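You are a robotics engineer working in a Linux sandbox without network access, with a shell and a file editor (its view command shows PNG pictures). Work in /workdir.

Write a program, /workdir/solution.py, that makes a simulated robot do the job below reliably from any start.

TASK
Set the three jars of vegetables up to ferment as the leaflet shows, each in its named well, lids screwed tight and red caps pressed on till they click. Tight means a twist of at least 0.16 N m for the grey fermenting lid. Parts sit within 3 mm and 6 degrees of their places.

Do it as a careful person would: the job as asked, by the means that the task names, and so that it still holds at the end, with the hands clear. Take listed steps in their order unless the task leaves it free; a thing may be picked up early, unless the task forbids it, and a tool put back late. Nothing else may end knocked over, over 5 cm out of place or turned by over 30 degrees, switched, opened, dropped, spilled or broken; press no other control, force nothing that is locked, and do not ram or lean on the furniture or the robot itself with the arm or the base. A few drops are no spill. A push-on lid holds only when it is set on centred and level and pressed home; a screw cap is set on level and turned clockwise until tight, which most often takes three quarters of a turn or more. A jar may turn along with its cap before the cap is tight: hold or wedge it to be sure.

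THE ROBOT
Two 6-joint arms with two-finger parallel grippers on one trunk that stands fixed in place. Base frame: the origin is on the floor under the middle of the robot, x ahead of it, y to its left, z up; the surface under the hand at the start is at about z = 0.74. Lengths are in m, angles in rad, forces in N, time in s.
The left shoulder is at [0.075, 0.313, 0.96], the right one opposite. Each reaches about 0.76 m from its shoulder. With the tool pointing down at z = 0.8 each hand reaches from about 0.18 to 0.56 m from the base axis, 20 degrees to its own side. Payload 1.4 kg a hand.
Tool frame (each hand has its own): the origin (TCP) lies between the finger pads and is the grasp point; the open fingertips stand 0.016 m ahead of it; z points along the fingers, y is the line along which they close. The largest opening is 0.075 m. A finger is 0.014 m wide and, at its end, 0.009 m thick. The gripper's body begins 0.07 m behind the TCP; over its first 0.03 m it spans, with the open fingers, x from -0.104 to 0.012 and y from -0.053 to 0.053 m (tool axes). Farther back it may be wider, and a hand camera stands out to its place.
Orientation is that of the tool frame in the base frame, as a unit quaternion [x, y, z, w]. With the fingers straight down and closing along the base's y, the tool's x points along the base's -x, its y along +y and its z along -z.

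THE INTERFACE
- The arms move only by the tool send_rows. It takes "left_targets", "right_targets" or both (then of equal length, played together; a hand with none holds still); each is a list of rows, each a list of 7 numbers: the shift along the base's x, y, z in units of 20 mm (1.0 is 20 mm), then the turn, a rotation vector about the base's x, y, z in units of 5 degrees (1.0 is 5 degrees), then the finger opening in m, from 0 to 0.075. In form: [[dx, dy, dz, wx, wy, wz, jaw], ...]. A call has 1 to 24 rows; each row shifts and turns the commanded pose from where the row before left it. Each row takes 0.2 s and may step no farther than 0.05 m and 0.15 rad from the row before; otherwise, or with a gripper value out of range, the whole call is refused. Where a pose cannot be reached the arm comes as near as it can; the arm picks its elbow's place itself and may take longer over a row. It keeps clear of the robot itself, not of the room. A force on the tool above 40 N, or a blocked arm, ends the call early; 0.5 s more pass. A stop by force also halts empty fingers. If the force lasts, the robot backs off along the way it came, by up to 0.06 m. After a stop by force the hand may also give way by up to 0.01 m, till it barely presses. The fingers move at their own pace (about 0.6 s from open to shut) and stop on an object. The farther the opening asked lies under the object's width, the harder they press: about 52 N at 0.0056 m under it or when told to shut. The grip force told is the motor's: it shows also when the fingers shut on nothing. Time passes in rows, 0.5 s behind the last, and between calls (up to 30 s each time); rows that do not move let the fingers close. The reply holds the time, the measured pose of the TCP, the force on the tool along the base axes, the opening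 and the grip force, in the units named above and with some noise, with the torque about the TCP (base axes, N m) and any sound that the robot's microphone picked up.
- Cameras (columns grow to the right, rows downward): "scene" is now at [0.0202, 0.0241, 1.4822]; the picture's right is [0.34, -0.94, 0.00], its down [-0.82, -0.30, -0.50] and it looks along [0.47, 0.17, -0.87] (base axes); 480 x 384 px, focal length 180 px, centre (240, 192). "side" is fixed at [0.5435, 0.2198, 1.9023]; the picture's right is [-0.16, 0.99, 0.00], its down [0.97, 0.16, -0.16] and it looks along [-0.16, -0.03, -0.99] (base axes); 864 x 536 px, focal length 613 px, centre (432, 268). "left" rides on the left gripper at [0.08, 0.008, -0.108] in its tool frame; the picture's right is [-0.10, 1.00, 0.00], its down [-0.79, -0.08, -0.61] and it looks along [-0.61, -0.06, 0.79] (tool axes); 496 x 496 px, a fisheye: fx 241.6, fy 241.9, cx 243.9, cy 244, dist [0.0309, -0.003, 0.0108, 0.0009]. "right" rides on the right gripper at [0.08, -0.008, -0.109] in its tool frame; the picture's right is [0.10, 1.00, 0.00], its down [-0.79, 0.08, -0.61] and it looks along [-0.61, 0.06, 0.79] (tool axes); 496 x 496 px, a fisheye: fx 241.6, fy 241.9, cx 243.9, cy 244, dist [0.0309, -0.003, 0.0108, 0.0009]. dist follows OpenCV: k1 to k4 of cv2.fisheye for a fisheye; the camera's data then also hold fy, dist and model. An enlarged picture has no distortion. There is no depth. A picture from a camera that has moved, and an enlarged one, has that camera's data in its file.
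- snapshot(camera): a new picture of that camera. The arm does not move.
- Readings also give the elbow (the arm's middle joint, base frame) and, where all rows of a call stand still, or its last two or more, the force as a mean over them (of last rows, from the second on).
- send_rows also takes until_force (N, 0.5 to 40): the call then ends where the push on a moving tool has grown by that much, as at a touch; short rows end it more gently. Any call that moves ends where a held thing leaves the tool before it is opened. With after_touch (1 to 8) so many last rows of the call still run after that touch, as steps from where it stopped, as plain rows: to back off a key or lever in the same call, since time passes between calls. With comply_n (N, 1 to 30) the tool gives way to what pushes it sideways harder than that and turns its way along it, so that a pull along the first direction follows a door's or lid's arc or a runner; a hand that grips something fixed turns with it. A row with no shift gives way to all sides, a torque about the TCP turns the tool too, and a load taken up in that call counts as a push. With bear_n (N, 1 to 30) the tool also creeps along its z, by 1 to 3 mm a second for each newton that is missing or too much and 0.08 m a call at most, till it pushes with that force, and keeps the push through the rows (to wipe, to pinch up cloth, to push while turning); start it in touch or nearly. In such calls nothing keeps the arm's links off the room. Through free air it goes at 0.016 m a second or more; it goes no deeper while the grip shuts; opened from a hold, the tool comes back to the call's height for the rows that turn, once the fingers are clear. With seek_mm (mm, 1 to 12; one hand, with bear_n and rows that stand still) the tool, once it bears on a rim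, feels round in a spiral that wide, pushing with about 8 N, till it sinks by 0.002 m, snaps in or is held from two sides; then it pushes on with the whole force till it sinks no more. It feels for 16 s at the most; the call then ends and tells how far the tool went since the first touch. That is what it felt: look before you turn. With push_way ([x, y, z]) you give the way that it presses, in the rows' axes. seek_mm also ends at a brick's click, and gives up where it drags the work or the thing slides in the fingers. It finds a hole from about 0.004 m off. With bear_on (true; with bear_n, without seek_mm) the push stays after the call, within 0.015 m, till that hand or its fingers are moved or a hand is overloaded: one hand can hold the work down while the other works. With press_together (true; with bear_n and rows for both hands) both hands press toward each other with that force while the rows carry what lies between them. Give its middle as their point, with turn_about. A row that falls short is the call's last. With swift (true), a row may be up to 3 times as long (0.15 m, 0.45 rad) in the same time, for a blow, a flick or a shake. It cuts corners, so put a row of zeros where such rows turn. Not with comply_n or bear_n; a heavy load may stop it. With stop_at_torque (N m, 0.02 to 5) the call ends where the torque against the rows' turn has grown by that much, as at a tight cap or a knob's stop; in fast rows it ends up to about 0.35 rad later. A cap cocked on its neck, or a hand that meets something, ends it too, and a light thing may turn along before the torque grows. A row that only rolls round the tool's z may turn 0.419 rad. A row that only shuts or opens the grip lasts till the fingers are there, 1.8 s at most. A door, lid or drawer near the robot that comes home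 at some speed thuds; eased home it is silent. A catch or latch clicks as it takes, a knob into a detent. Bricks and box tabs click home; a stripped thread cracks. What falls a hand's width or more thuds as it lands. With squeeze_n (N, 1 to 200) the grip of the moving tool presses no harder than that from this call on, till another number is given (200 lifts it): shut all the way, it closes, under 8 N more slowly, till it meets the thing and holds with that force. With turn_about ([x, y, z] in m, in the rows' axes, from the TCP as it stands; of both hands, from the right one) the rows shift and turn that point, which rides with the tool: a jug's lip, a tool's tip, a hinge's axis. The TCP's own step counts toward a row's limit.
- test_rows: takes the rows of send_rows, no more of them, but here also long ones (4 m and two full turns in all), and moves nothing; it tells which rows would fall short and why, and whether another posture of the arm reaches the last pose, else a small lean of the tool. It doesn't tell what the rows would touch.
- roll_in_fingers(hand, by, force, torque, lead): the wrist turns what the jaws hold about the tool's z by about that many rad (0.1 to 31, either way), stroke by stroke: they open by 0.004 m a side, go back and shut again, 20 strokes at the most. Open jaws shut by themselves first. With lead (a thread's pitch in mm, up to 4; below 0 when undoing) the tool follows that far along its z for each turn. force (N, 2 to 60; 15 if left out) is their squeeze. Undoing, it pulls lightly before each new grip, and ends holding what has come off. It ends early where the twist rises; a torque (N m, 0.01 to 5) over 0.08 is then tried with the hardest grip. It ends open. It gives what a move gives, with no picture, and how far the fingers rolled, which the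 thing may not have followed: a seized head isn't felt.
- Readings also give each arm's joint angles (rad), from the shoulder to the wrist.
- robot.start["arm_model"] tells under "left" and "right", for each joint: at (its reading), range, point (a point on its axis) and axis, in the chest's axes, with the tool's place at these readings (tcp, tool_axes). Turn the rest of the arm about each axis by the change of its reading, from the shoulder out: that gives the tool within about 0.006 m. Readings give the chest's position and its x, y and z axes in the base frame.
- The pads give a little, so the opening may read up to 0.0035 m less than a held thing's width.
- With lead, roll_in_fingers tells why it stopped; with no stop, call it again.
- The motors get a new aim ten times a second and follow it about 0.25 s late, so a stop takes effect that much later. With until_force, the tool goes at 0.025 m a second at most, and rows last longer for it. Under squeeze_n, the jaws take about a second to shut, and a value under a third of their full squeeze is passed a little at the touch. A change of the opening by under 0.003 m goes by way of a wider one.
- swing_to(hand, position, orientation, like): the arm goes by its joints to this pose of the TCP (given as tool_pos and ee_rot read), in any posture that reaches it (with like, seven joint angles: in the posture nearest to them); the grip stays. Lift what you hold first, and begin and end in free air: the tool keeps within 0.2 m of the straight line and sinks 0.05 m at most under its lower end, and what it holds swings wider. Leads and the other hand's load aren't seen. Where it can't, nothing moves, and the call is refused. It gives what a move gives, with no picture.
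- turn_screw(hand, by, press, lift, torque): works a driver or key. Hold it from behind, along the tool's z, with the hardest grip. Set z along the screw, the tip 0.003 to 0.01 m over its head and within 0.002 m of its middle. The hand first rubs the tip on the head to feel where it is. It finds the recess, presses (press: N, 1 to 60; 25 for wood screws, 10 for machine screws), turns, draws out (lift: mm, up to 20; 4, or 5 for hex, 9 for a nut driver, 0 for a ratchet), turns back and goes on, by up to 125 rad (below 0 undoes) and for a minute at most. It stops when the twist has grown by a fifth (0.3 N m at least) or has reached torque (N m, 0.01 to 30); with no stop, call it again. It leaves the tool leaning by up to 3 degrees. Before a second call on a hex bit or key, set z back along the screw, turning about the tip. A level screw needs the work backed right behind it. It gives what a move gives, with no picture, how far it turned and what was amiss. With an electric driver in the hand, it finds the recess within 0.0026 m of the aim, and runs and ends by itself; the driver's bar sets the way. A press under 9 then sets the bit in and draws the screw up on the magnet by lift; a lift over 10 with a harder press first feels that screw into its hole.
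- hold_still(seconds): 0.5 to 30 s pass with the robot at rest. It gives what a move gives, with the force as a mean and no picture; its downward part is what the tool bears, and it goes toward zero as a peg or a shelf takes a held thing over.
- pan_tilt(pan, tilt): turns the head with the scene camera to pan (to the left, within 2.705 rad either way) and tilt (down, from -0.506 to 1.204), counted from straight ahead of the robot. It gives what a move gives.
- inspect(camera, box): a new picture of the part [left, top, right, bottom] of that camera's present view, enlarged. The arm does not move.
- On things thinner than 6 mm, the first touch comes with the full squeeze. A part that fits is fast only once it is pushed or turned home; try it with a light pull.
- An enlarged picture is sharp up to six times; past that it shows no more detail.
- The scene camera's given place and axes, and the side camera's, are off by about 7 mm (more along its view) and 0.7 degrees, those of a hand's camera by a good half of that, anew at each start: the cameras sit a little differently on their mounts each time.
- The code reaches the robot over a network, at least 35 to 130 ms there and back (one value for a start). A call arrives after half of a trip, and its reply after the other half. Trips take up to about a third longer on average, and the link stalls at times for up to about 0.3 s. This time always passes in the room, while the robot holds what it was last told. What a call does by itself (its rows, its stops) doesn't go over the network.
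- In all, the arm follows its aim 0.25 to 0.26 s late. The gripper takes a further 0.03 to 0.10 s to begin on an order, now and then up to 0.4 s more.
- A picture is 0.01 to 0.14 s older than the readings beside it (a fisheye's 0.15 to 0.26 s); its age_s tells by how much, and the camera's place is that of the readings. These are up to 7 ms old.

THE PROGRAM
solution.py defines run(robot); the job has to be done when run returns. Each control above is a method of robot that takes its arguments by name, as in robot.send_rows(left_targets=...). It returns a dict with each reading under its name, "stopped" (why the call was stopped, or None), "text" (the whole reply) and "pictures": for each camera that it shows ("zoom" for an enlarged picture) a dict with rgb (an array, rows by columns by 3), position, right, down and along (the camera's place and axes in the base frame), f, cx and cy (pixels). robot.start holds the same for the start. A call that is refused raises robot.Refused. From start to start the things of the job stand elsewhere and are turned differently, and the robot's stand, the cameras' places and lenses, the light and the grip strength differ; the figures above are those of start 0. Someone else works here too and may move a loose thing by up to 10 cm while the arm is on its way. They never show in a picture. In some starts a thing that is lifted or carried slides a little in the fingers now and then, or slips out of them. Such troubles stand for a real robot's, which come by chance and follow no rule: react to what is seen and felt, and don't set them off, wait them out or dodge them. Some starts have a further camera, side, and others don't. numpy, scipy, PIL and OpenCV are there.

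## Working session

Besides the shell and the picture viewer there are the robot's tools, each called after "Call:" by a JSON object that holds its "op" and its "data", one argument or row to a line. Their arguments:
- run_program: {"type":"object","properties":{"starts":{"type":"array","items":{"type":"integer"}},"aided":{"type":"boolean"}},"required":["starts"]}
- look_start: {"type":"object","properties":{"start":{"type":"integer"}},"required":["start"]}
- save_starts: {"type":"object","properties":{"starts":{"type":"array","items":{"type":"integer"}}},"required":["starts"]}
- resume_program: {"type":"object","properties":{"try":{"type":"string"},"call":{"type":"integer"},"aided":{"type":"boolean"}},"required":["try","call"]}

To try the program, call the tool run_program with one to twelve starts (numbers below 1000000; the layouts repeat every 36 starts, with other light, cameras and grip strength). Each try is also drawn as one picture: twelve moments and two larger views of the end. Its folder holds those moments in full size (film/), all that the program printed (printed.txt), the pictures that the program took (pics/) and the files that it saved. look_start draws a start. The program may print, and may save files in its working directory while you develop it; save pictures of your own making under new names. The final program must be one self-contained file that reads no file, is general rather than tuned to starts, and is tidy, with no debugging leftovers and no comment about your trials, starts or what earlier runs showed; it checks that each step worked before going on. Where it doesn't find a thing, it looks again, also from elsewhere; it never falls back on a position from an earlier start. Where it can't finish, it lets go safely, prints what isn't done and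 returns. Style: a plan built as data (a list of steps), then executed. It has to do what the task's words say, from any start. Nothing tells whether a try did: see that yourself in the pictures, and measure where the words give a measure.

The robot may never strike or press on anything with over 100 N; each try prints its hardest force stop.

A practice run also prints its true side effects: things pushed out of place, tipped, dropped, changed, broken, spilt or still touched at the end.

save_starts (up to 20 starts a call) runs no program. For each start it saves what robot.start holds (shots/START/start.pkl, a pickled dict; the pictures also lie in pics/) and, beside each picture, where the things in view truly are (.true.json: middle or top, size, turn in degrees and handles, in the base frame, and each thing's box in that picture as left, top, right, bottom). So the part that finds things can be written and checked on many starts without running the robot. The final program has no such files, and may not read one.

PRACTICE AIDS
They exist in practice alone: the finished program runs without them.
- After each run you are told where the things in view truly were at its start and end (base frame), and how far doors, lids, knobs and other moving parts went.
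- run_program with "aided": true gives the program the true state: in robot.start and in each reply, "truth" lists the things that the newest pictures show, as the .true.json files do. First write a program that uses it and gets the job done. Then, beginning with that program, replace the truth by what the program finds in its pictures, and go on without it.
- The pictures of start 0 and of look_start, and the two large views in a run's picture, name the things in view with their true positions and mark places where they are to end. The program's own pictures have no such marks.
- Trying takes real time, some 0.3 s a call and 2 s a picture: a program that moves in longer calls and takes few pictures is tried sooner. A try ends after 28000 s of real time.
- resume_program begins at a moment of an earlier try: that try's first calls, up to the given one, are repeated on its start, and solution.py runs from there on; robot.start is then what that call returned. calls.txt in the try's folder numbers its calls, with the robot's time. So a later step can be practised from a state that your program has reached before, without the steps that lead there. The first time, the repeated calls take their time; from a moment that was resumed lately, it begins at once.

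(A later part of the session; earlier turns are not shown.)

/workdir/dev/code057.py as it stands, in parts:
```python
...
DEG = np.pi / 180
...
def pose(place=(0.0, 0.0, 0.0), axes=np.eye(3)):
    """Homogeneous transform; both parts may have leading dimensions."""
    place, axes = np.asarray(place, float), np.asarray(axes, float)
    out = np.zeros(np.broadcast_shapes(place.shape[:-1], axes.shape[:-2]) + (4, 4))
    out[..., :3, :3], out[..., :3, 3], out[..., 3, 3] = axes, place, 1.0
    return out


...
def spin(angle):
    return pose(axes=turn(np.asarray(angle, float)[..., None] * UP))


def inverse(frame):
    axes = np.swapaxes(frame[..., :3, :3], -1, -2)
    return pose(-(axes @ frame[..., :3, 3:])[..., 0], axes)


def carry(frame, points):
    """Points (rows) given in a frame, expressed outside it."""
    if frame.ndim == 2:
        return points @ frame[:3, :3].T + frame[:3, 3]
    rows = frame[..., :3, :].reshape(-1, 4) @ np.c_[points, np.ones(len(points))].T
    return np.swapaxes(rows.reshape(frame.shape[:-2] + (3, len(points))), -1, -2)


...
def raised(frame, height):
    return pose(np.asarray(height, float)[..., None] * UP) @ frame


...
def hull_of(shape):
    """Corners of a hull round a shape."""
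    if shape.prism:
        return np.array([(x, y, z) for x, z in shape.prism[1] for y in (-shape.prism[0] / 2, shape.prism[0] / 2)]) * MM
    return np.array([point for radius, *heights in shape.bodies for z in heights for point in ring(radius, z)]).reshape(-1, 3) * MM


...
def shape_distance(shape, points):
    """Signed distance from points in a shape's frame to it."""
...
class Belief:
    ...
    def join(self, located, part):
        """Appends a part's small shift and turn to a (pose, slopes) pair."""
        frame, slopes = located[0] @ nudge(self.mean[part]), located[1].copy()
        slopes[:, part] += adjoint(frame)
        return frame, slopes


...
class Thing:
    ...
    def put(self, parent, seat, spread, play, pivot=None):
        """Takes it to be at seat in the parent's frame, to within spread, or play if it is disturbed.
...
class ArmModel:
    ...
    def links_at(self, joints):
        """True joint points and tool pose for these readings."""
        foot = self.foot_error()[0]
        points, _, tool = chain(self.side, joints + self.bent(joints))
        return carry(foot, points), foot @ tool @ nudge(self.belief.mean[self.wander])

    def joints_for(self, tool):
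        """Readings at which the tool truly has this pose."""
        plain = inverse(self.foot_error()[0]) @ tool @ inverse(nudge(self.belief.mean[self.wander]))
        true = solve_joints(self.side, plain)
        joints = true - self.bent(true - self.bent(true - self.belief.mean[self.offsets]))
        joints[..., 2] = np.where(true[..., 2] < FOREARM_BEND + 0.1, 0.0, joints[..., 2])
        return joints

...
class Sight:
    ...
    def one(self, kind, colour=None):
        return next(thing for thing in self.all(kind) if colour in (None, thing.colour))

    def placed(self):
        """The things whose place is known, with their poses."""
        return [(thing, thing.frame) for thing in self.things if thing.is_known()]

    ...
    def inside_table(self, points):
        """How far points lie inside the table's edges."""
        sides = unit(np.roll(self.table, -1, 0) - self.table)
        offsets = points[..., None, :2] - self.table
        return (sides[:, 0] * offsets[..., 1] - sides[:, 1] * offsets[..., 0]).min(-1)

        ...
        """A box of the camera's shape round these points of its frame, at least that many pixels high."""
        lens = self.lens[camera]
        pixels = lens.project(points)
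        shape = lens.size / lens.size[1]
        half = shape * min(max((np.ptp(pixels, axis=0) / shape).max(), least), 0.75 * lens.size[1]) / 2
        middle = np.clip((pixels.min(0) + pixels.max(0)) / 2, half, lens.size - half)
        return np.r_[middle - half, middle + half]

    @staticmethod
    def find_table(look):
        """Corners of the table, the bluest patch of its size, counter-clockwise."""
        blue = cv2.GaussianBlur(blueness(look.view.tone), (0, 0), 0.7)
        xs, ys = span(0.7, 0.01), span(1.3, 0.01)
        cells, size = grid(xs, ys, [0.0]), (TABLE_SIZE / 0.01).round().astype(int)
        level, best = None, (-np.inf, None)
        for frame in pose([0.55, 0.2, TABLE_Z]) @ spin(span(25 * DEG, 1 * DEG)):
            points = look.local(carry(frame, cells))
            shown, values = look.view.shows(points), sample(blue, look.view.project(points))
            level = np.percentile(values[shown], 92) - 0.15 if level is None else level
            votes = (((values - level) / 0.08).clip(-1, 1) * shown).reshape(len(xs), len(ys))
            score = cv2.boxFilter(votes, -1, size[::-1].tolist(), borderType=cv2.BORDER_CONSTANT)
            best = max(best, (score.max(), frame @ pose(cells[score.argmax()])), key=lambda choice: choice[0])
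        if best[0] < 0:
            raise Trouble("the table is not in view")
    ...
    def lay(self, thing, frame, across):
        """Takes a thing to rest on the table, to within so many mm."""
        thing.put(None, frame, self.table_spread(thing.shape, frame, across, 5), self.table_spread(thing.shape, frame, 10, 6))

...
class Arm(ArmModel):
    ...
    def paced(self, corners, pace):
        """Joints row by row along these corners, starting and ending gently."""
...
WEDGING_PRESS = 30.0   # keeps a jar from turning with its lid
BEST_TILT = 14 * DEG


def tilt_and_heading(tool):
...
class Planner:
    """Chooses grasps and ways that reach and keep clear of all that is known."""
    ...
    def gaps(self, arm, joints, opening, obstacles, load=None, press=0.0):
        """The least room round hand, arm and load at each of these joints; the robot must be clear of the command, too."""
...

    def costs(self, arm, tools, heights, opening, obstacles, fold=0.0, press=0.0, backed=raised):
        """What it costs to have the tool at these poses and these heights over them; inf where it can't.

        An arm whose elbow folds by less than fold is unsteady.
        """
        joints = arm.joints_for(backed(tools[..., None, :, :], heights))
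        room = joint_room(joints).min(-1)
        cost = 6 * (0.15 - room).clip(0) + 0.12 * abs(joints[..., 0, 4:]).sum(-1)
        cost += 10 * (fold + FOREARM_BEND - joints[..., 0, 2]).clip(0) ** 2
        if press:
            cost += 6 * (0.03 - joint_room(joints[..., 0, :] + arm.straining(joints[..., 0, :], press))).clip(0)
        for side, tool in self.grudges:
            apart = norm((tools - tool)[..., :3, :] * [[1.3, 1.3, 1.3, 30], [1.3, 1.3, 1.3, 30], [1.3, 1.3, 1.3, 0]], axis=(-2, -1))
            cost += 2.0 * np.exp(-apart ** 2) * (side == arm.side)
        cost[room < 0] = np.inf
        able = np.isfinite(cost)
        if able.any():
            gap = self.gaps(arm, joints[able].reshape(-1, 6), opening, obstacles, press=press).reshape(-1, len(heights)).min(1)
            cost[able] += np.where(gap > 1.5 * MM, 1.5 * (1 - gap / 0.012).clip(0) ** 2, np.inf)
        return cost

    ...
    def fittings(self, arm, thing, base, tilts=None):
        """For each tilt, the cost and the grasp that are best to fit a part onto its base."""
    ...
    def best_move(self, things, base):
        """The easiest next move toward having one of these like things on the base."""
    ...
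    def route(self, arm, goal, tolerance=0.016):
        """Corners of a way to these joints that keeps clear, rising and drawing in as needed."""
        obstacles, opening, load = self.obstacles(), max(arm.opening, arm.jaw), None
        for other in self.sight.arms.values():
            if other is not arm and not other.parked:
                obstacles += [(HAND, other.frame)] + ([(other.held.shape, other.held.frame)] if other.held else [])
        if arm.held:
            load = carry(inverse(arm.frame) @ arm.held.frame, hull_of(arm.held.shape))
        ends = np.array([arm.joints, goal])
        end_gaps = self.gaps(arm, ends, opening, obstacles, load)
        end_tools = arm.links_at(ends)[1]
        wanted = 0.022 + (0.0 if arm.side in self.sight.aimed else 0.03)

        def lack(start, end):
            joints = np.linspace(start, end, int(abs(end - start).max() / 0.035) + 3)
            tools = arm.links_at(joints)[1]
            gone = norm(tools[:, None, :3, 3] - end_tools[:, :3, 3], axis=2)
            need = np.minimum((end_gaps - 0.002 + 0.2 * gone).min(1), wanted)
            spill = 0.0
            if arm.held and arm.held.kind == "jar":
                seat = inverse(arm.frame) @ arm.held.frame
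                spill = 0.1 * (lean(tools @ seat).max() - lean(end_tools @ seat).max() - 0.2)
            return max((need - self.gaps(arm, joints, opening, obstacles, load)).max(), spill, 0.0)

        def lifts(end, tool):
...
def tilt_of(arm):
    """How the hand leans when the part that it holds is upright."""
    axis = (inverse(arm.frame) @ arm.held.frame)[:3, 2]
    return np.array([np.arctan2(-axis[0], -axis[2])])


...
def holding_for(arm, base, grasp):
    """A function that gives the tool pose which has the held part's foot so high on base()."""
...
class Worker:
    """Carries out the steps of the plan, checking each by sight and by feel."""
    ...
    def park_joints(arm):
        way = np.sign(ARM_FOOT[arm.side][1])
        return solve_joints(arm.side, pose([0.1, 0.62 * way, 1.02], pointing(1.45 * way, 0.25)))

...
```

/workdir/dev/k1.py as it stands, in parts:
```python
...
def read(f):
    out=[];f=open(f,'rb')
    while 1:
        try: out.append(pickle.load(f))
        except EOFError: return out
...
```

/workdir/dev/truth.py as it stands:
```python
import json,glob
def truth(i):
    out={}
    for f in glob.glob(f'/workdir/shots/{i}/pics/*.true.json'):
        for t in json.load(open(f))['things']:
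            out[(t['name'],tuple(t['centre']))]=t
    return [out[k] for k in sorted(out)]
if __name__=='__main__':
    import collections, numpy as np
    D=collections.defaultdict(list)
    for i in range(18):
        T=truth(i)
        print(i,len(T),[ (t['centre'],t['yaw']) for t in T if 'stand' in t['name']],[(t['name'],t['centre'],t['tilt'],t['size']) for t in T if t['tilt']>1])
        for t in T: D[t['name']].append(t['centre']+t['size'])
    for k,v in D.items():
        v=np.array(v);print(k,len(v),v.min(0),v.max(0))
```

```bash
cd /workdir/dev && python - <<'E'
s=open('code057.py').read()
def rep(a,b):
    global s
    assert s.count(a)==1,a
    s=s.replace(a,b)
rep('''BEST_TILT = 14 * DEG
''','''BEST_TILT = 14 * DEG
JAR_SLIDE = 0.04       # how far a jar may slide in the fingers and still hang by its rim
''')
rep('''    def costs(self, arm, tools, heights,''','''    @staticmethod
    def gaps_if_slid(arm, tools, obstacles):
        """The room that a carried jar would have from each obstacle at these poses, had it slid down to its rim."""
        slid = carry(tools @ inverse(arm.frame) @ raised(arm.held.frame, -JAR_SLIDE), hull_of(arm.held.shape))
        return np.array([shape_distance(shape, carry(inverse(frame), slid.reshape(-1, 3))).reshape(len(tools), -1).min(1)
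                         for shape, frame in obstacles])

    def costs(self, arm, tools, heights,''')
rep('''        wanted = 0.022 + (0.0 if arm.side in self.sight.aimed else 0.03)
''','''        wanted = 0.022 + (0.0 if arm.side in self.sight.aimed else 0.03)
        with_jar = arm.held and arm.held.kind == "jar"
        slid_end_gaps = self.gaps_if_slid(arm, end_tools, obstacles)[:, None] if with_jar else None
''')
rep('''            spill = 0.0
            if arm.held and arm.held.kind == "jar":
''','''            spill = brush = 0.0
            if with_jar:
''')
rep('''            return max((need - self.gaps(arm, joints, opening, obstacles, load)).max(), spill, 0.0)
''','''                slid_need = np.minimum((slid_end_gaps - 0.002 + 0.2 * gone).min(2), 0.016)
                brush = 0.15 * min((slid_need - self.gaps_if_slid(arm, tools, obstacles)).max(), 0.04)
            return max((need - self.gaps(arm, joints, opening, obstacles, load)).max(), spill, brush, 0.0)
''')
open('cand060.py','w').write(s)
E
ls ../shots/pics | head -8; python - <<'E'
import json,glob
f=sorted(glob.glob('/workdir/shots/**/*scene*.true.json',recursive=True)); print(len(f),f[:3]); print(open(f[0]).read()[:900])
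E
sed -n 842,860p ../solution.py; sed -n 1663,1674p ../solution.py; sed -n 1818,1841p ../solution.py; nproc
```

```text
18 ['/workdir/shots/0/pics/000_scene.true.json', '/workdir/shots/1/pics/000_scene.true.json', '/workdir/shots/10/pics/000_scene.true.json']
{"time_s": 0.0, "things": [{"name": "fermenting jar stand", "centre": [0.338, 0.232, 0.754], "size": [0.3, 0.092, 0.028], "yaw": -90.0, "tilt": 0, "foot_top_z": [0.74, 0.768], "box": [186, 181, 256, 220]}, {"name": "kraut jar", "centre": [0.372, 0.684, 0.792], "size": [0.058, 0.058, 0.105], "yaw": 65.0, "tilt": 0, "foot_top_z": [0.74, 0.845], "box": [127, 154, 139, 173]}, {"name": "stoneware weight", "centre": [0.375, 0.594, 0.755], "size": [0.041, 0.041, 0.03], "yaw": 148.0, "tilt": 0, "foot_top_z": [0.74, 0.77], "box": [152, 169, 161, 177]}, {"name": "clear airlock", "centre": [0.309, -0.095, 0.774], "size": [0.034, 0.034, 0.068], "yaw": 45.0, "tilt": 0, "foot_top_z": [0.74, 0.808], "box": [288, 221, 300, 232]}, {"name": "yellow airlock float", "centre": [0.397, -0.249, 0.755], "size": [0.021, 0.021, 0.03], "yaw": -13.0, "tilt": 0, "foot_top_z": [0.74, 0.77], "box": [329, 219, 337, 226
    def find_table(look):
        """Corners of the table, the bluest patch of its size, counter-clockwise."""
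        blue = cv2.GaussianBlur(blueness(look.view.tone), (0, 0), 0.7)
        xs, ys = span(0.7, 0.01), span(1.3, 0.01)
        cells, size = grid(xs, ys, [0.0]), (TABLE_SIZE / 0.01).round().astype(int)
        level, best = None, (-np.inf, None)
        for frame in pose([0.55, 0.2, TABLE_Z]) @ spin(span(25 * DEG, 1 * DEG)):
            points = look.local(carry(frame, cells))
            shown, values = look.view.shows(points), sample(blue, look.view.project(points))
            level = np.percentile(values[shown], 92) - 0.15 if level is None else level
            votes = (((values - level) / 0.08).clip(-1, 1) * shown).reshape(len(xs), len(ys))
            score = cv2.boxFilter(votes, -1, size[::-1].tolist(), borderType=cv2.BORDER_CONSTANT)
            best = max(best, (score.max(), frame @ pose(cells[score.argmax()])), key=lambda choice: choice[0])
        if best[0] < 0:
            raise Trouble("the table is not in view")
        return carry(best[1], np.c_[[(-1, -1), (1, -1), (1, 1), (-1, 1)] * TABLE_SIZE / 2, np.zeros(4)])[:, :2]

    # ---- measuring things that are roughly known

    def fittings(self, arm, thing, base, tilts=None):
        """For each tilt, the cost and the grasp that are best to fit a part onto its base."""
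        part = PARTS[thing.kind]
        tilts = np.radians(part.tilts) if tilts is None else tilts
        grasps = part.held_at(self.headings(arm, base.frame)[None], tilts[:, None])
        low = max(part.release, part.mouth - part.grasp + 0.014)
        heights = np.array([low, (low + part.mouth) / 2 + 0.012, part.mouth + 0.025])
        opening = min(part.width + 0.012, WIDE_OPEN)
        cost = self.costs(arm, base.frame @ grasps, heights, opening, self.obstacles(thing), 1.0, part.press)
        best = np.arange(len(tilts)), cost.argmin(1)
        return cost[best] + ((tilts - BEST_TILT) / part.leeway) ** 2, grasps[best]

    def best_move(self, things, base):
        """The easiest next move toward having one of these like things on the base."""
        arms, part = list(self.sight.arms.values()), PARTS[things[0].kind]
        fits = {arm: self.fittings(arm, things[0], base) for arm in arms}
        taker = min(arms, key=lambda arm: fits[arm][0].min())
        if things[0].parent is base:
            cost, grasps = fits[taker]
            return Move(cost.min(), taker, things[0], part, grasps[cost.argmin()])
        picks = {way: pick for thing in things for way, pick in self.picks(thing).items()}
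        moves = [self.rescue(arm, thing) for thing in things for arm in arms if lean(thing.frame) > 1]
        for (arm, thing, grip), (cost, grasps) in picks.items():
            if grip is part:
                both = cost + fits[arm][0]
                moves.append(Move(both.min(), arm, thing, part, grasps[both.argmin()]))
        onward = fits[taker][0] + 1.0 + 0.6 * (part.kind == "airlock")
        for way, pick in sorted(picks.items(), key=lambda entry: entry[1][0].min()):
            if pick[0].min() + onward.min() < min(move.cost for move in moves):
                moves += self.relays(*way, pick, taker, onward)
        if min(move.cost for move in moves) > self.AWKWARD:
            moves += self.drags(things)
        if min(move.cost for move in moves) == np.inf:
            moves += [move for thing in things for move in self.clearings(thing)]
        return min(moves, key=lambda move: move.cost)

2ls: cannot access '../shots/pics': No such file or directory
```

```bash
cd /workdir/dev; wc -l truths.py truth.py smoke.py sm.py; head -c 2500 truths.py; echo; head -c 2500 smoke.py
```

```text
  25 truths.py
  16 truth.py
  10 smoke.py
  19 sm.py
  70 total
import glob,pickle,re,numpy as np,os
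from rp import replies
T={}
if os.path.exists('/workdir/dev/truths.pkl'): T=pickle.load(open('/workdir/dev/truths.pkl','rb'))
else:
    for d in glob.glob('/workdir/runs/02[1-9]_start*')+glob.glob('/workdir/runs/030_start*'):
        L=int(d.split('start')[1])%36
        if L in T or not os.path.exists(d+'/replies.pkl'): continue
        o={}
        for n,(name,k,r) in replies(d).items():
            if n<14 and r.get('pictures'):
                for x in r.get('truth') or []: o[tuple(np.round(x['centre'],2))]=(x['name'].split()[-1],np.array(x['centre']))
        if o: T[L]=list(o.values())
    K='stand jar weight airlock float jar weight airlock float jar weight airlock float lid cap lid'.split()
    P={18:'395 208 366 558 412 687 613 -120 371 -171 528 322 388 432 443 -93 292 -36 532 419 521 596 423 8 434 -199 301 434 502 -279 534 218',
    19:'349 260 520 509 375 587 330 -185 371 -102 498 646 345 513 571 -240 288 -115 670 568 262 603 421 -120 317 -232 479 349 342 -35 460 138',
    20:'389 278 448 720 286 509 612 -26 282 -186 434 599 496 496 344 -198 274 -130 365 497 326 640 461 -152 271 230 513 341 513 257 492 151',
    21:'442 263 455 489 365 467 507 -95 345 262 493 609 417 765 524 71 567 291 725 607 577 429 498 -257 399 -46 391 592 346 53 444 36',
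    22:'369 174 472 453 393 596 659 -134 513 -300 523 350 362 444 372 -364 724 -216 519 574 574 470 765 -154 583 36 523 239 436 -171 495 143',
    23:'330 284 372 722 337 525 449 53 484 -261 537 482 536 598 365 91 640 12 452 603 327 631 419 -186 468 -37 445 507 407 -14 483 294',
    24:'415 81 441 462 520 363 696 -158 483 -271 428 330 336 377 509 -154 643 -152 647 446 417 544 560 -383 671 -251 572 271 441 -334 574 172',
    25:'343 306 483 794 358 510 467 42 679 40 342 703 574 732 669 -20 295 -114 571 619 374 580 351 -56 420 -152 467 440 325 70 533 349'}
    Z=dict(stand=.754,jar=.792,weight=.755,airlock=.774,float=.755,lid=.754,cap=.746)
    for L,s in P.items(): T[L]=[(k,np.r_[p/1e3,Z[k]]) for k,p in zip(K,np.array(s.split(),float).reshape(-1,2))]
    pickle.dump(T,open('/workdir/dev/truths.pkl','wb'))

import sys,os,tempfile
sys.path.insert(0,'/workdir/dev')
import rp
d=tempfile.mkdtemp();os.chdir(d)
import types
m=types.ModuleType('solution');sys.modules['solution']=m
exec(compile(open('/workdir/solution.py').read(),'solution.py','exec'),m.__dict__)
try: m.run(rp.Replay(sys.argv[1] if len(sys.argv)>1 else '021_start1'))
except rp.End as e: print('END',e)
if os.path.exists('log.txt'): print(open('log.txt').read()[-2500:])
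```

```bash
cd /workdir/dev && cat > slidtest.py <<'E'
import sys,types,pickle,time,numpy as np
def load(n,f):
    m=types.ModuleType(n);sys.modules[n]=m
    exec(compile(open(f).read(),f,'exec'),m.__dict__);return m
A,B=load('sa','code057.py'),load('sb','cand060.py')
start=pickle.load(open('/workdir/shots/0/start.pkl','rb'))
# stand x y turn, kraut, beet, carrot
L={690:(442,196,-85,419,572,419,445,531,541),680:(345,18,80,435,427,461,303,315,552),681:(369,99,-91,441,438,319,454,566,364),
682:(420,215,-90,460,651,527,326,587,527),683:(472,270,87,526,593,640,582,345,577),684:(338,232,-90,372,684,522,399,642,575),
685:(370,265,-90,449,627,383,525,539,713),686:(317,197,-92,445,501,533,493,257,587),687:(317,125,-89,331,601,283,511,607,459),
688:(370,165,-90,462,512,476,401,384,607),689:(359,192,-89,300,587,530,641,412,533),691:(420,115,-90,389,363,590,352,706,410)}
def scene(S,v):
    w=S.Worker(types.SimpleNamespace(start=start)); s=w.sight; s.aimed={'left','right'}
    s.table=np.array([[.22,-.45],[.8,-.45],[.8,.85],[.22,.85]])
    st=s.one('stand'); s.lay(st,S.pose([v[0]/1e3,v[1]/1e3,.74])@S.spin(np.radians(v[2]+90)),1)
    for i,n in enumerate(S.VEGETABLES):
        s.one('well',n).put(st,S.pose([0,.1-.1*i,.01]),np.zeros(6),np.zeros(6))
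        s.lay(s.one('jar',n),S.pose([v[3+2*i]/1e3,v[4+2*i]/1e3,.74]),1)
    for a in w.arms.values(): a.joints=w.park_joints(a); a.parked=True
    return w
for k,v in L.items():
    out={}
    for S in (A,B):
        w=scene(S,v); s=w.sight
        for n in S.VEGETABLES:
            jar,well=s.one('jar',n),s.one('well',n); mv=w.planner.best_move([jar],well); arm=mv.arm
            if mv.place is None and np.isfinite(mv.cost):
                arm.joints=arm.joints_for(S.raised(jar.frame@mv.grasp,0.025)); arm.part=mv.part; arm.opening=.057; arm.jaw=0
                jar.put(arm,S.inverse(mv.grasp),np.zeros(6),np.zeros(6)); arm.held=jar
                g=w.planner.fittings(arm,jar,well,S.tilt_of(arm))[1][0]
                goal=arm.joints_for(S.holding_for(arm,lambda:well.frame,g)(mv.part.mouth+.025))
                t=time.time(); c=w.planner.route(arm,goal); t=time.time()-t
                path=arm.paced(c,.04); tools=arm.links_at(path)[1]
                obs=[(x.shape,f) for x,f in s.placed() if x.kind=='jar' and x is not jar]
                feet=(tools@S.inverse(arm.frame)@jar.frame)[:,:3,3]
                real=w.planner.gaps(arm,path,.057,obs,S.carry(S.inverse(arm.frame)@jar.frame,S.hull_of(jar.shape))).min()
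                out.setdefault(n,[]).append(f"slid gap {B.Planner.gaps_if_slid(arm,tools,obs).min()*1e3:4.0f} gap {real*1e3:3.0f} top {(feet[:,2].max()-.74)*1e3:4.0f} minx {feet[:,0].min()*1e3:3.0f} rows {len(path)} {t:.1f}s")
                arm.held=None
            jar.put(well,np.eye(4),np.zeros(6),np.zeros(6))
    for n,o in out.items(): print(k,n.ljust(6),' | '.join(o),flush=True)
E
timeout 100 python slidtest.py
```

```text
690 kraut  slid gap   -7 gap  30 top  153 minx 419 rows 24 0.5s | slid gap   30 gap  28 top   82 minx 285 rows 27 0.9s
690 beet   slid gap  -17 gap  22 top  152 minx 420 rows 21 0.4s | slid gap   22 gap  22 top  113 minx 326 rows 24 0.8s
690 carrot slid gap    9 gap  23 top  152 minx 451 rows 24 0.2s | slid gap   13 gap  31 top  191 minx 451 rows 25 0.3s
680 kraut  slid gap   -9 gap  24 top  163 minx 328 rows 25 0.3s | slid gap   20 gap  32 top  211 minx 328 rows 31 0.7s
680 beet   slid gap   42 gap  28 top   82 minx 345 rows 13 0.1s | slid gap   41 gap  33 top  111 minx 345 rows 17 0.3s
680 carrot slid gap   42 gap  27 top   82 minx 326 rows 17 0.1s | slid gap   42 gap  27 top   82 minx 326 rows 17 0.2s
681 kraut  slid gap   68 gap  28 top   81 minx 371 rows 15 0.1s | slid gap   68 gap  28 top   81 minx 371 rows 15 0.2s
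681 beet   slid gap   -5 gap  24 top  190 minx 319 rows 33 0.3s | slid gap   13 gap  28 top  240 minx 324 rows 40 0.6s
681 carrot slid gap   22 gap  22 top   53 minx 367 rows 18 0.1s | slid gap   22 gap  22 top   82 minx 367 rows 18 0.2s
682 kraut  slid gap   26 gap  26 top   55 minx 420 rows 23 0.1s | slid gap   27 gap  27 top   83 minx 420 rows 24 0.2s
682 beet   slid gap   22 gap  22 top   57 minx 420 rows 15 0.1s | slid gap   23 gap  23 top  111 minx 420 rows 15 0.2s
682 carrot slid gap   18 gap  28 top  150 minx 420 rows 33 0.2s | slid gap   18 gap  28 top  150 minx 420 rows 33 0.3s
683 kraut  slid gap   48 gap  27 top   82 minx 467 rows 21 0.1s | slid gap   47 gap  33 top  112 minx 467 rows 25 0.2s
683 beet   slid gap   42 gap  27 top   60 minx 472 rows 27 0.1s | slid gap   42 gap  28 top   87 minx 472 rows 28 0.2s
683 carrot slid gap   42 gap  28 top   82 minx 354 rows 13 0.1s | slid gap   42 gap  28 top   82 minx 354 rows 13 0.2s
684 kraut  slid gap   71 gap  27 top   61 minx 338 rows 26 0.1s | slid gap   72 gap  28 top   86 minx 338 rows 26 0.3s
684 beet   slid gap   36 gap  27 top   57 minx 338 rows 20 0.2s | slid gap   36 gap  28 top   83 minx 338 rows 21 0.3s
684 carrot slid gap   43 gap  25 top   83 minx 338 rows 51 1.4s | slid gap   43 gap  25 top   83 minx 338 rows 51 1.7s
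685 kraut  slid gap   10 gap  23 top  154 minx 370 rows 32 0.2s | slid gap   10 gap  23 top  154 minx 370 rows 32 0.3s
685 beet   slid gap  -13 gap  25 top  152 minx 370 rows 25 0.4s | slid gap   24 gap  32 top  192 minx 370 rows 29 0.9s
685 carrot slid gap   33 gap  27 top   71 minx 370 rows 38 0.1s | slid gap   33 gap  27 top   71 minx 370 rows 38 0.2s
686 kraut  slid gap   31 gap  27 top   56 minx 320 rows 19 0.1s | slid gap   31 gap  28 top   83 minx 320 rows 20 0.2s
686 beet   slid gap   36 gap  27 top   65 minx 317 rows 28 0.1s | slid gap   36 gap  27 top   65 minx 317 rows 28 0.2s
686 carrot slid gap    6 gap  28 top  191 minx 267 rows 33 0.4s | slid gap   10 gap  32 top  191 minx 257 rows 33 0.5s
687 kraut  slid gap   27 gap  27 top   53 minx 315 rows 20 0.2s | slid gap   27 gap  27 top   82 minx 315 rows 22 0.2s
687 beet   slid gap   -2 gap  24 top  192 minx 290 rows 32 0.2s | slid gap   24 gap  29 top  242 minx 290 rows 38 0.5s
687 carrot slid gap   39 gap  26 top   57 minx 319 rows 27 0.1s | slid gap   39 gap  27 top   84 minx 319 rows 28 0.2s
688 kraut  slid gap   32 gap  28 top   55 minx 370 rows 17 0.2s | slid gap   32 gap  30 top   84 minx 370 rows 18 0.3s
688 beet   slid gap   13 gap  21 top  188 minx 370 rows 23 0.3s | slid gap   13 gap  21 top  188 minx 370 rows 23 0.4s
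688 carrot slid gap    6 gap  22 top  151 minx 370 rows 25 0.3s | slid gap   13 gap  29 top  189 minx 370 rows 29 0.4s
689 kraut  slid gap   25 gap  25 top   82 minx 305 rows 21 0.2s | slid gap   25 gap  25 top   82 minx 305 rows 21 0.3s
689 beet   slid gap   32 gap  27 top   69 minx 359 rows 35 0.2s | slid gap   32 gap  27 top   69 minx 359 rows 35 0.2s
689 carrot slid gap   11 gap  29 top  189 minx 361 rows 28 0.3s | slid gap   11 gap  29 top  189 minx 361 rows 28 0.4s
691 kraut  slid gap  127 gap  28 top   83 minx 393 rows 12 0.2s | slid gap  125 gap  29 top  111 minx 393 rows 15 0.3s
691 beet   slid gap   25 gap  25 top   53 minx 420 rows 19 0.1s | slid gap   25 gap  25 top   83 minx 420 rows 20 0.2s
691 carrot slid gap   36 gap  22 top   83 minx 420 rows 33 0.2s | slid gap   36 gap  22 top   83 minx 420 rows 33 0.3s
```

```bash
cd /workdir/dev && sed -n 779,784p ../solution.py && python - <<'E'
s=open('cand060.py').read()
def rep(a,b):
    global s
    assert s.count(a)==1,a
    s=s.replace(a,b)
rep('''                brush = 0.15 * min((slid_need - self.gaps_if_slid(arm, tools, obstacles)).max(), 0.04)
''','''                overhang = 0.045 - self.sight.inside_table((tools @ seat)[:, :3, 3]).min()
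                risk = 0.15 * min(max((slid_need - self.gaps_if_slid(arm, tools, obstacles)).max(), overhang), 0.04)
''')
rep("spill = brush = 0.0","spill = risk = 0.0")
rep("spill, brush, 0.0)","spill, risk, 0.0)")
rep('''"""Corners of a way to these joints that keeps clear, rising and drawing in as needed."""''',
'''"""Corners of a way to these joints that keeps clear, rising and drawing in as needed.

        Where it can, it keeps a jar over the table and leaves it room to slide in the fingers.
        """''')
open('cand060.py','w').write(s)
t=open('slidtest.py').read()
t=t.replace("s.table=np.array([[.22,-.45],[.8,-.45],[.8,.85],[.22,.85]])","e=.285 if v[0]==442 else .22; s.table=np.array([[e,-.45],[.8,-.45],[.8,.85],[e,.85]])")
open('slidtest.py','w').write(t)
E
timeout 100 python slidtest.py | cut -c1-11,65-140; diff code057.py cand060.py
```

```text
    def inside_table(self, points):
        """How far points lie inside the table's edges."""
        sides = unit(np.roll(self.table, -1, 0) - self.table)
        offsets = points[..., None, :2] - self.table
        return (sides[:, 0] * offsets[..., 1] - sides[:, 1] * offsets[..., 0]).min(-1)

690 kraut  | slid gap   17 gap  32 top  165 minx 419 rows 30 0.9s
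690 beet   | slid gap   22 gap  22 top  113 minx 326 rows 24 0.9s
690 carrot | slid gap   13 gap  31 top  191 minx 451 rows 25 0.4s
680 kraut  | slid gap   20 gap  32 top  211 minx 328 rows 31 0.6s
680 beet   | slid gap   41 gap  33 top  111 minx 345 rows 17 0.3s
680 carrot | slid gap   42 gap  27 top   82 minx 326 rows 17 0.2s
681 kraut  | slid gap   68 gap  28 top   81 minx 371 rows 15 0.2s
681 beet   | slid gap   13 gap  28 top  240 minx 324 rows 40 0.7s
681 carrot | slid gap   22 gap  22 top   82 minx 367 rows 18 0.2s
682 kraut  | slid gap   27 gap  27 top   83 minx 420 rows 24 0.3s
682 beet   | slid gap   23 gap  23 top  111 minx 420 rows 15 0.4s
682 carrot | slid gap   18 gap  28 top  150 minx 420 rows 33 0.4s
683 kraut  | slid gap   47 gap  33 top  112 minx 467 rows 25 0.3s
683 beet   | slid gap   42 gap  28 top   87 minx 472 rows 28 0.2s
683 carrot | slid gap   42 gap  28 top   82 minx 354 rows 13 0.2s
684 kraut  | slid gap   72 gap  28 top   86 minx 338 rows 26 0.2s
684 beet   | slid gap   36 gap  28 top   83 minx 338 rows 21 0.2s
684 carrot | slid gap   43 gap  25 top   83 minx 338 rows 51 1.6s
685 kraut  | slid gap   10 gap  23 top  154 minx 370 rows 32 0.3s
685 beet   | slid gap   24 gap  32 top  192 minx 370 rows 29 1.3s
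685 carrot | slid gap   33 gap  27 top   71 minx 370 rows 38 0.3s
686 kraut  | slid gap   31 gap  28 top   83 minx 320 rows 20 0.3s
686 beet   | slid gap   36 gap  27 top   65 minx 317 rows 28 0.3s
686 carrot | slid gap   38 gap  28 top  241 minx 266 rows 40 0.5s
687 kraut  | slid gap   27 gap  27 top   82 minx 315 rows 22 0.4s
687 beet   | slid gap   24 gap  29 top  242 minx 290 rows 38 0.6s
687 carrot | slid gap   39 gap  27 top   84 minx 319 rows 28 0.3s
688 kraut  | slid gap   32 gap  30 top   84 minx 370 rows 18 0.5s
688 beet   | slid gap   13 gap  21 top  188 minx 370 rows 23 0.6s
688 carrot | slid gap   13 gap  29 top  189 minx 370 rows 29 0.6s
689 kraut  | slid gap   25 gap  25 top   82 minx 305 rows 21 0.4s
689 beet   | slid gap   32 gap  27 top   69 minx 359 rows 35 0.3s
689 carrot | slid gap   11 gap  29 top  189 minx 361 rows 28 0.7s
691 kraut  | slid gap  125 gap  29 top  111 minx 393 rows 15 0.3s
691 beet   | slid gap   25 gap  25 top   83 minx 420 rows 20 0.3s
691 carrot | slid gap   36 gap  22 top   83 minx 420 rows 33 0.3s
1539a1540
> JAR_SLIDE = 0.04       # how far a jar may slide in the fingers and still hang by its rim
1613a1615,1621
>     @staticmethod
>     def gaps_if_slid(arm, tools, obstacles):
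>         """The room that a carried jar would have from each obstacle at these poses, had it slid down to its rim."""
>         slid = carry(tools @ inverse(arm.frame) @ raised(arm.held.frame, -JAR_SLIDE), hull_of(arm.held.shape))
>         return np.array([shape_distance(shape, carry(inverse(frame), slid.reshape(-1, 3))).reshape(len(tools), -1).min(1)
>                          for shape, frame in obstacles])
> 
1869c1877,1880
<         """Corners of a way to these joints that keeps clear, rising and drawing in as needed."""
---
>         """Corners of a way to these joints that keeps clear, rising and drawing in as needed.
> 
>         Where it can, it keeps a jar over the table and leaves it room to slide in the fingers.
>         """
1879a1891,1892
>         with_jar = arm.held and arm.held.kind == "jar"
>         slid_end_gaps = self.gaps_if_slid(arm, end_tools, obstacles)[:, None] if with_jar else None
1886,1887c1899,1900
<             spill = 0.0
<             if arm.held and arm.held.kind == "jar":
---
>             spill = risk = 0.0
>             if with_jar:
1890c1903,1906
<             return max((need - self.gaps(arm, joints, opening, obstacles, load)).max(), spill, 0.0)
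---
>                 slid_need = np.minimum((slid_end_gaps - 0.002 + 0.2 * gone).min(2), 0.016)
>                 overhang = 0.045 - self.sight.inside_table((tools @ seat)[:, :3, 3]).min()
>                 risk = 0.15 * min(max((slid_need - self.gaps_if_slid(arm, tools, obstacles)).max(), overhang), 0.04)
>             return max((need - self.gaps(arm, joints, opening, obstacles, load)).max(), spill, risk, 0.0)
```

```bash
cd /workdir && cp dev/cand060.py solution.py && python -m py_compile solution.py && ls runs | grep -E "start(64[4-9]|65[0-4])$"
```

```text
(no output)
```

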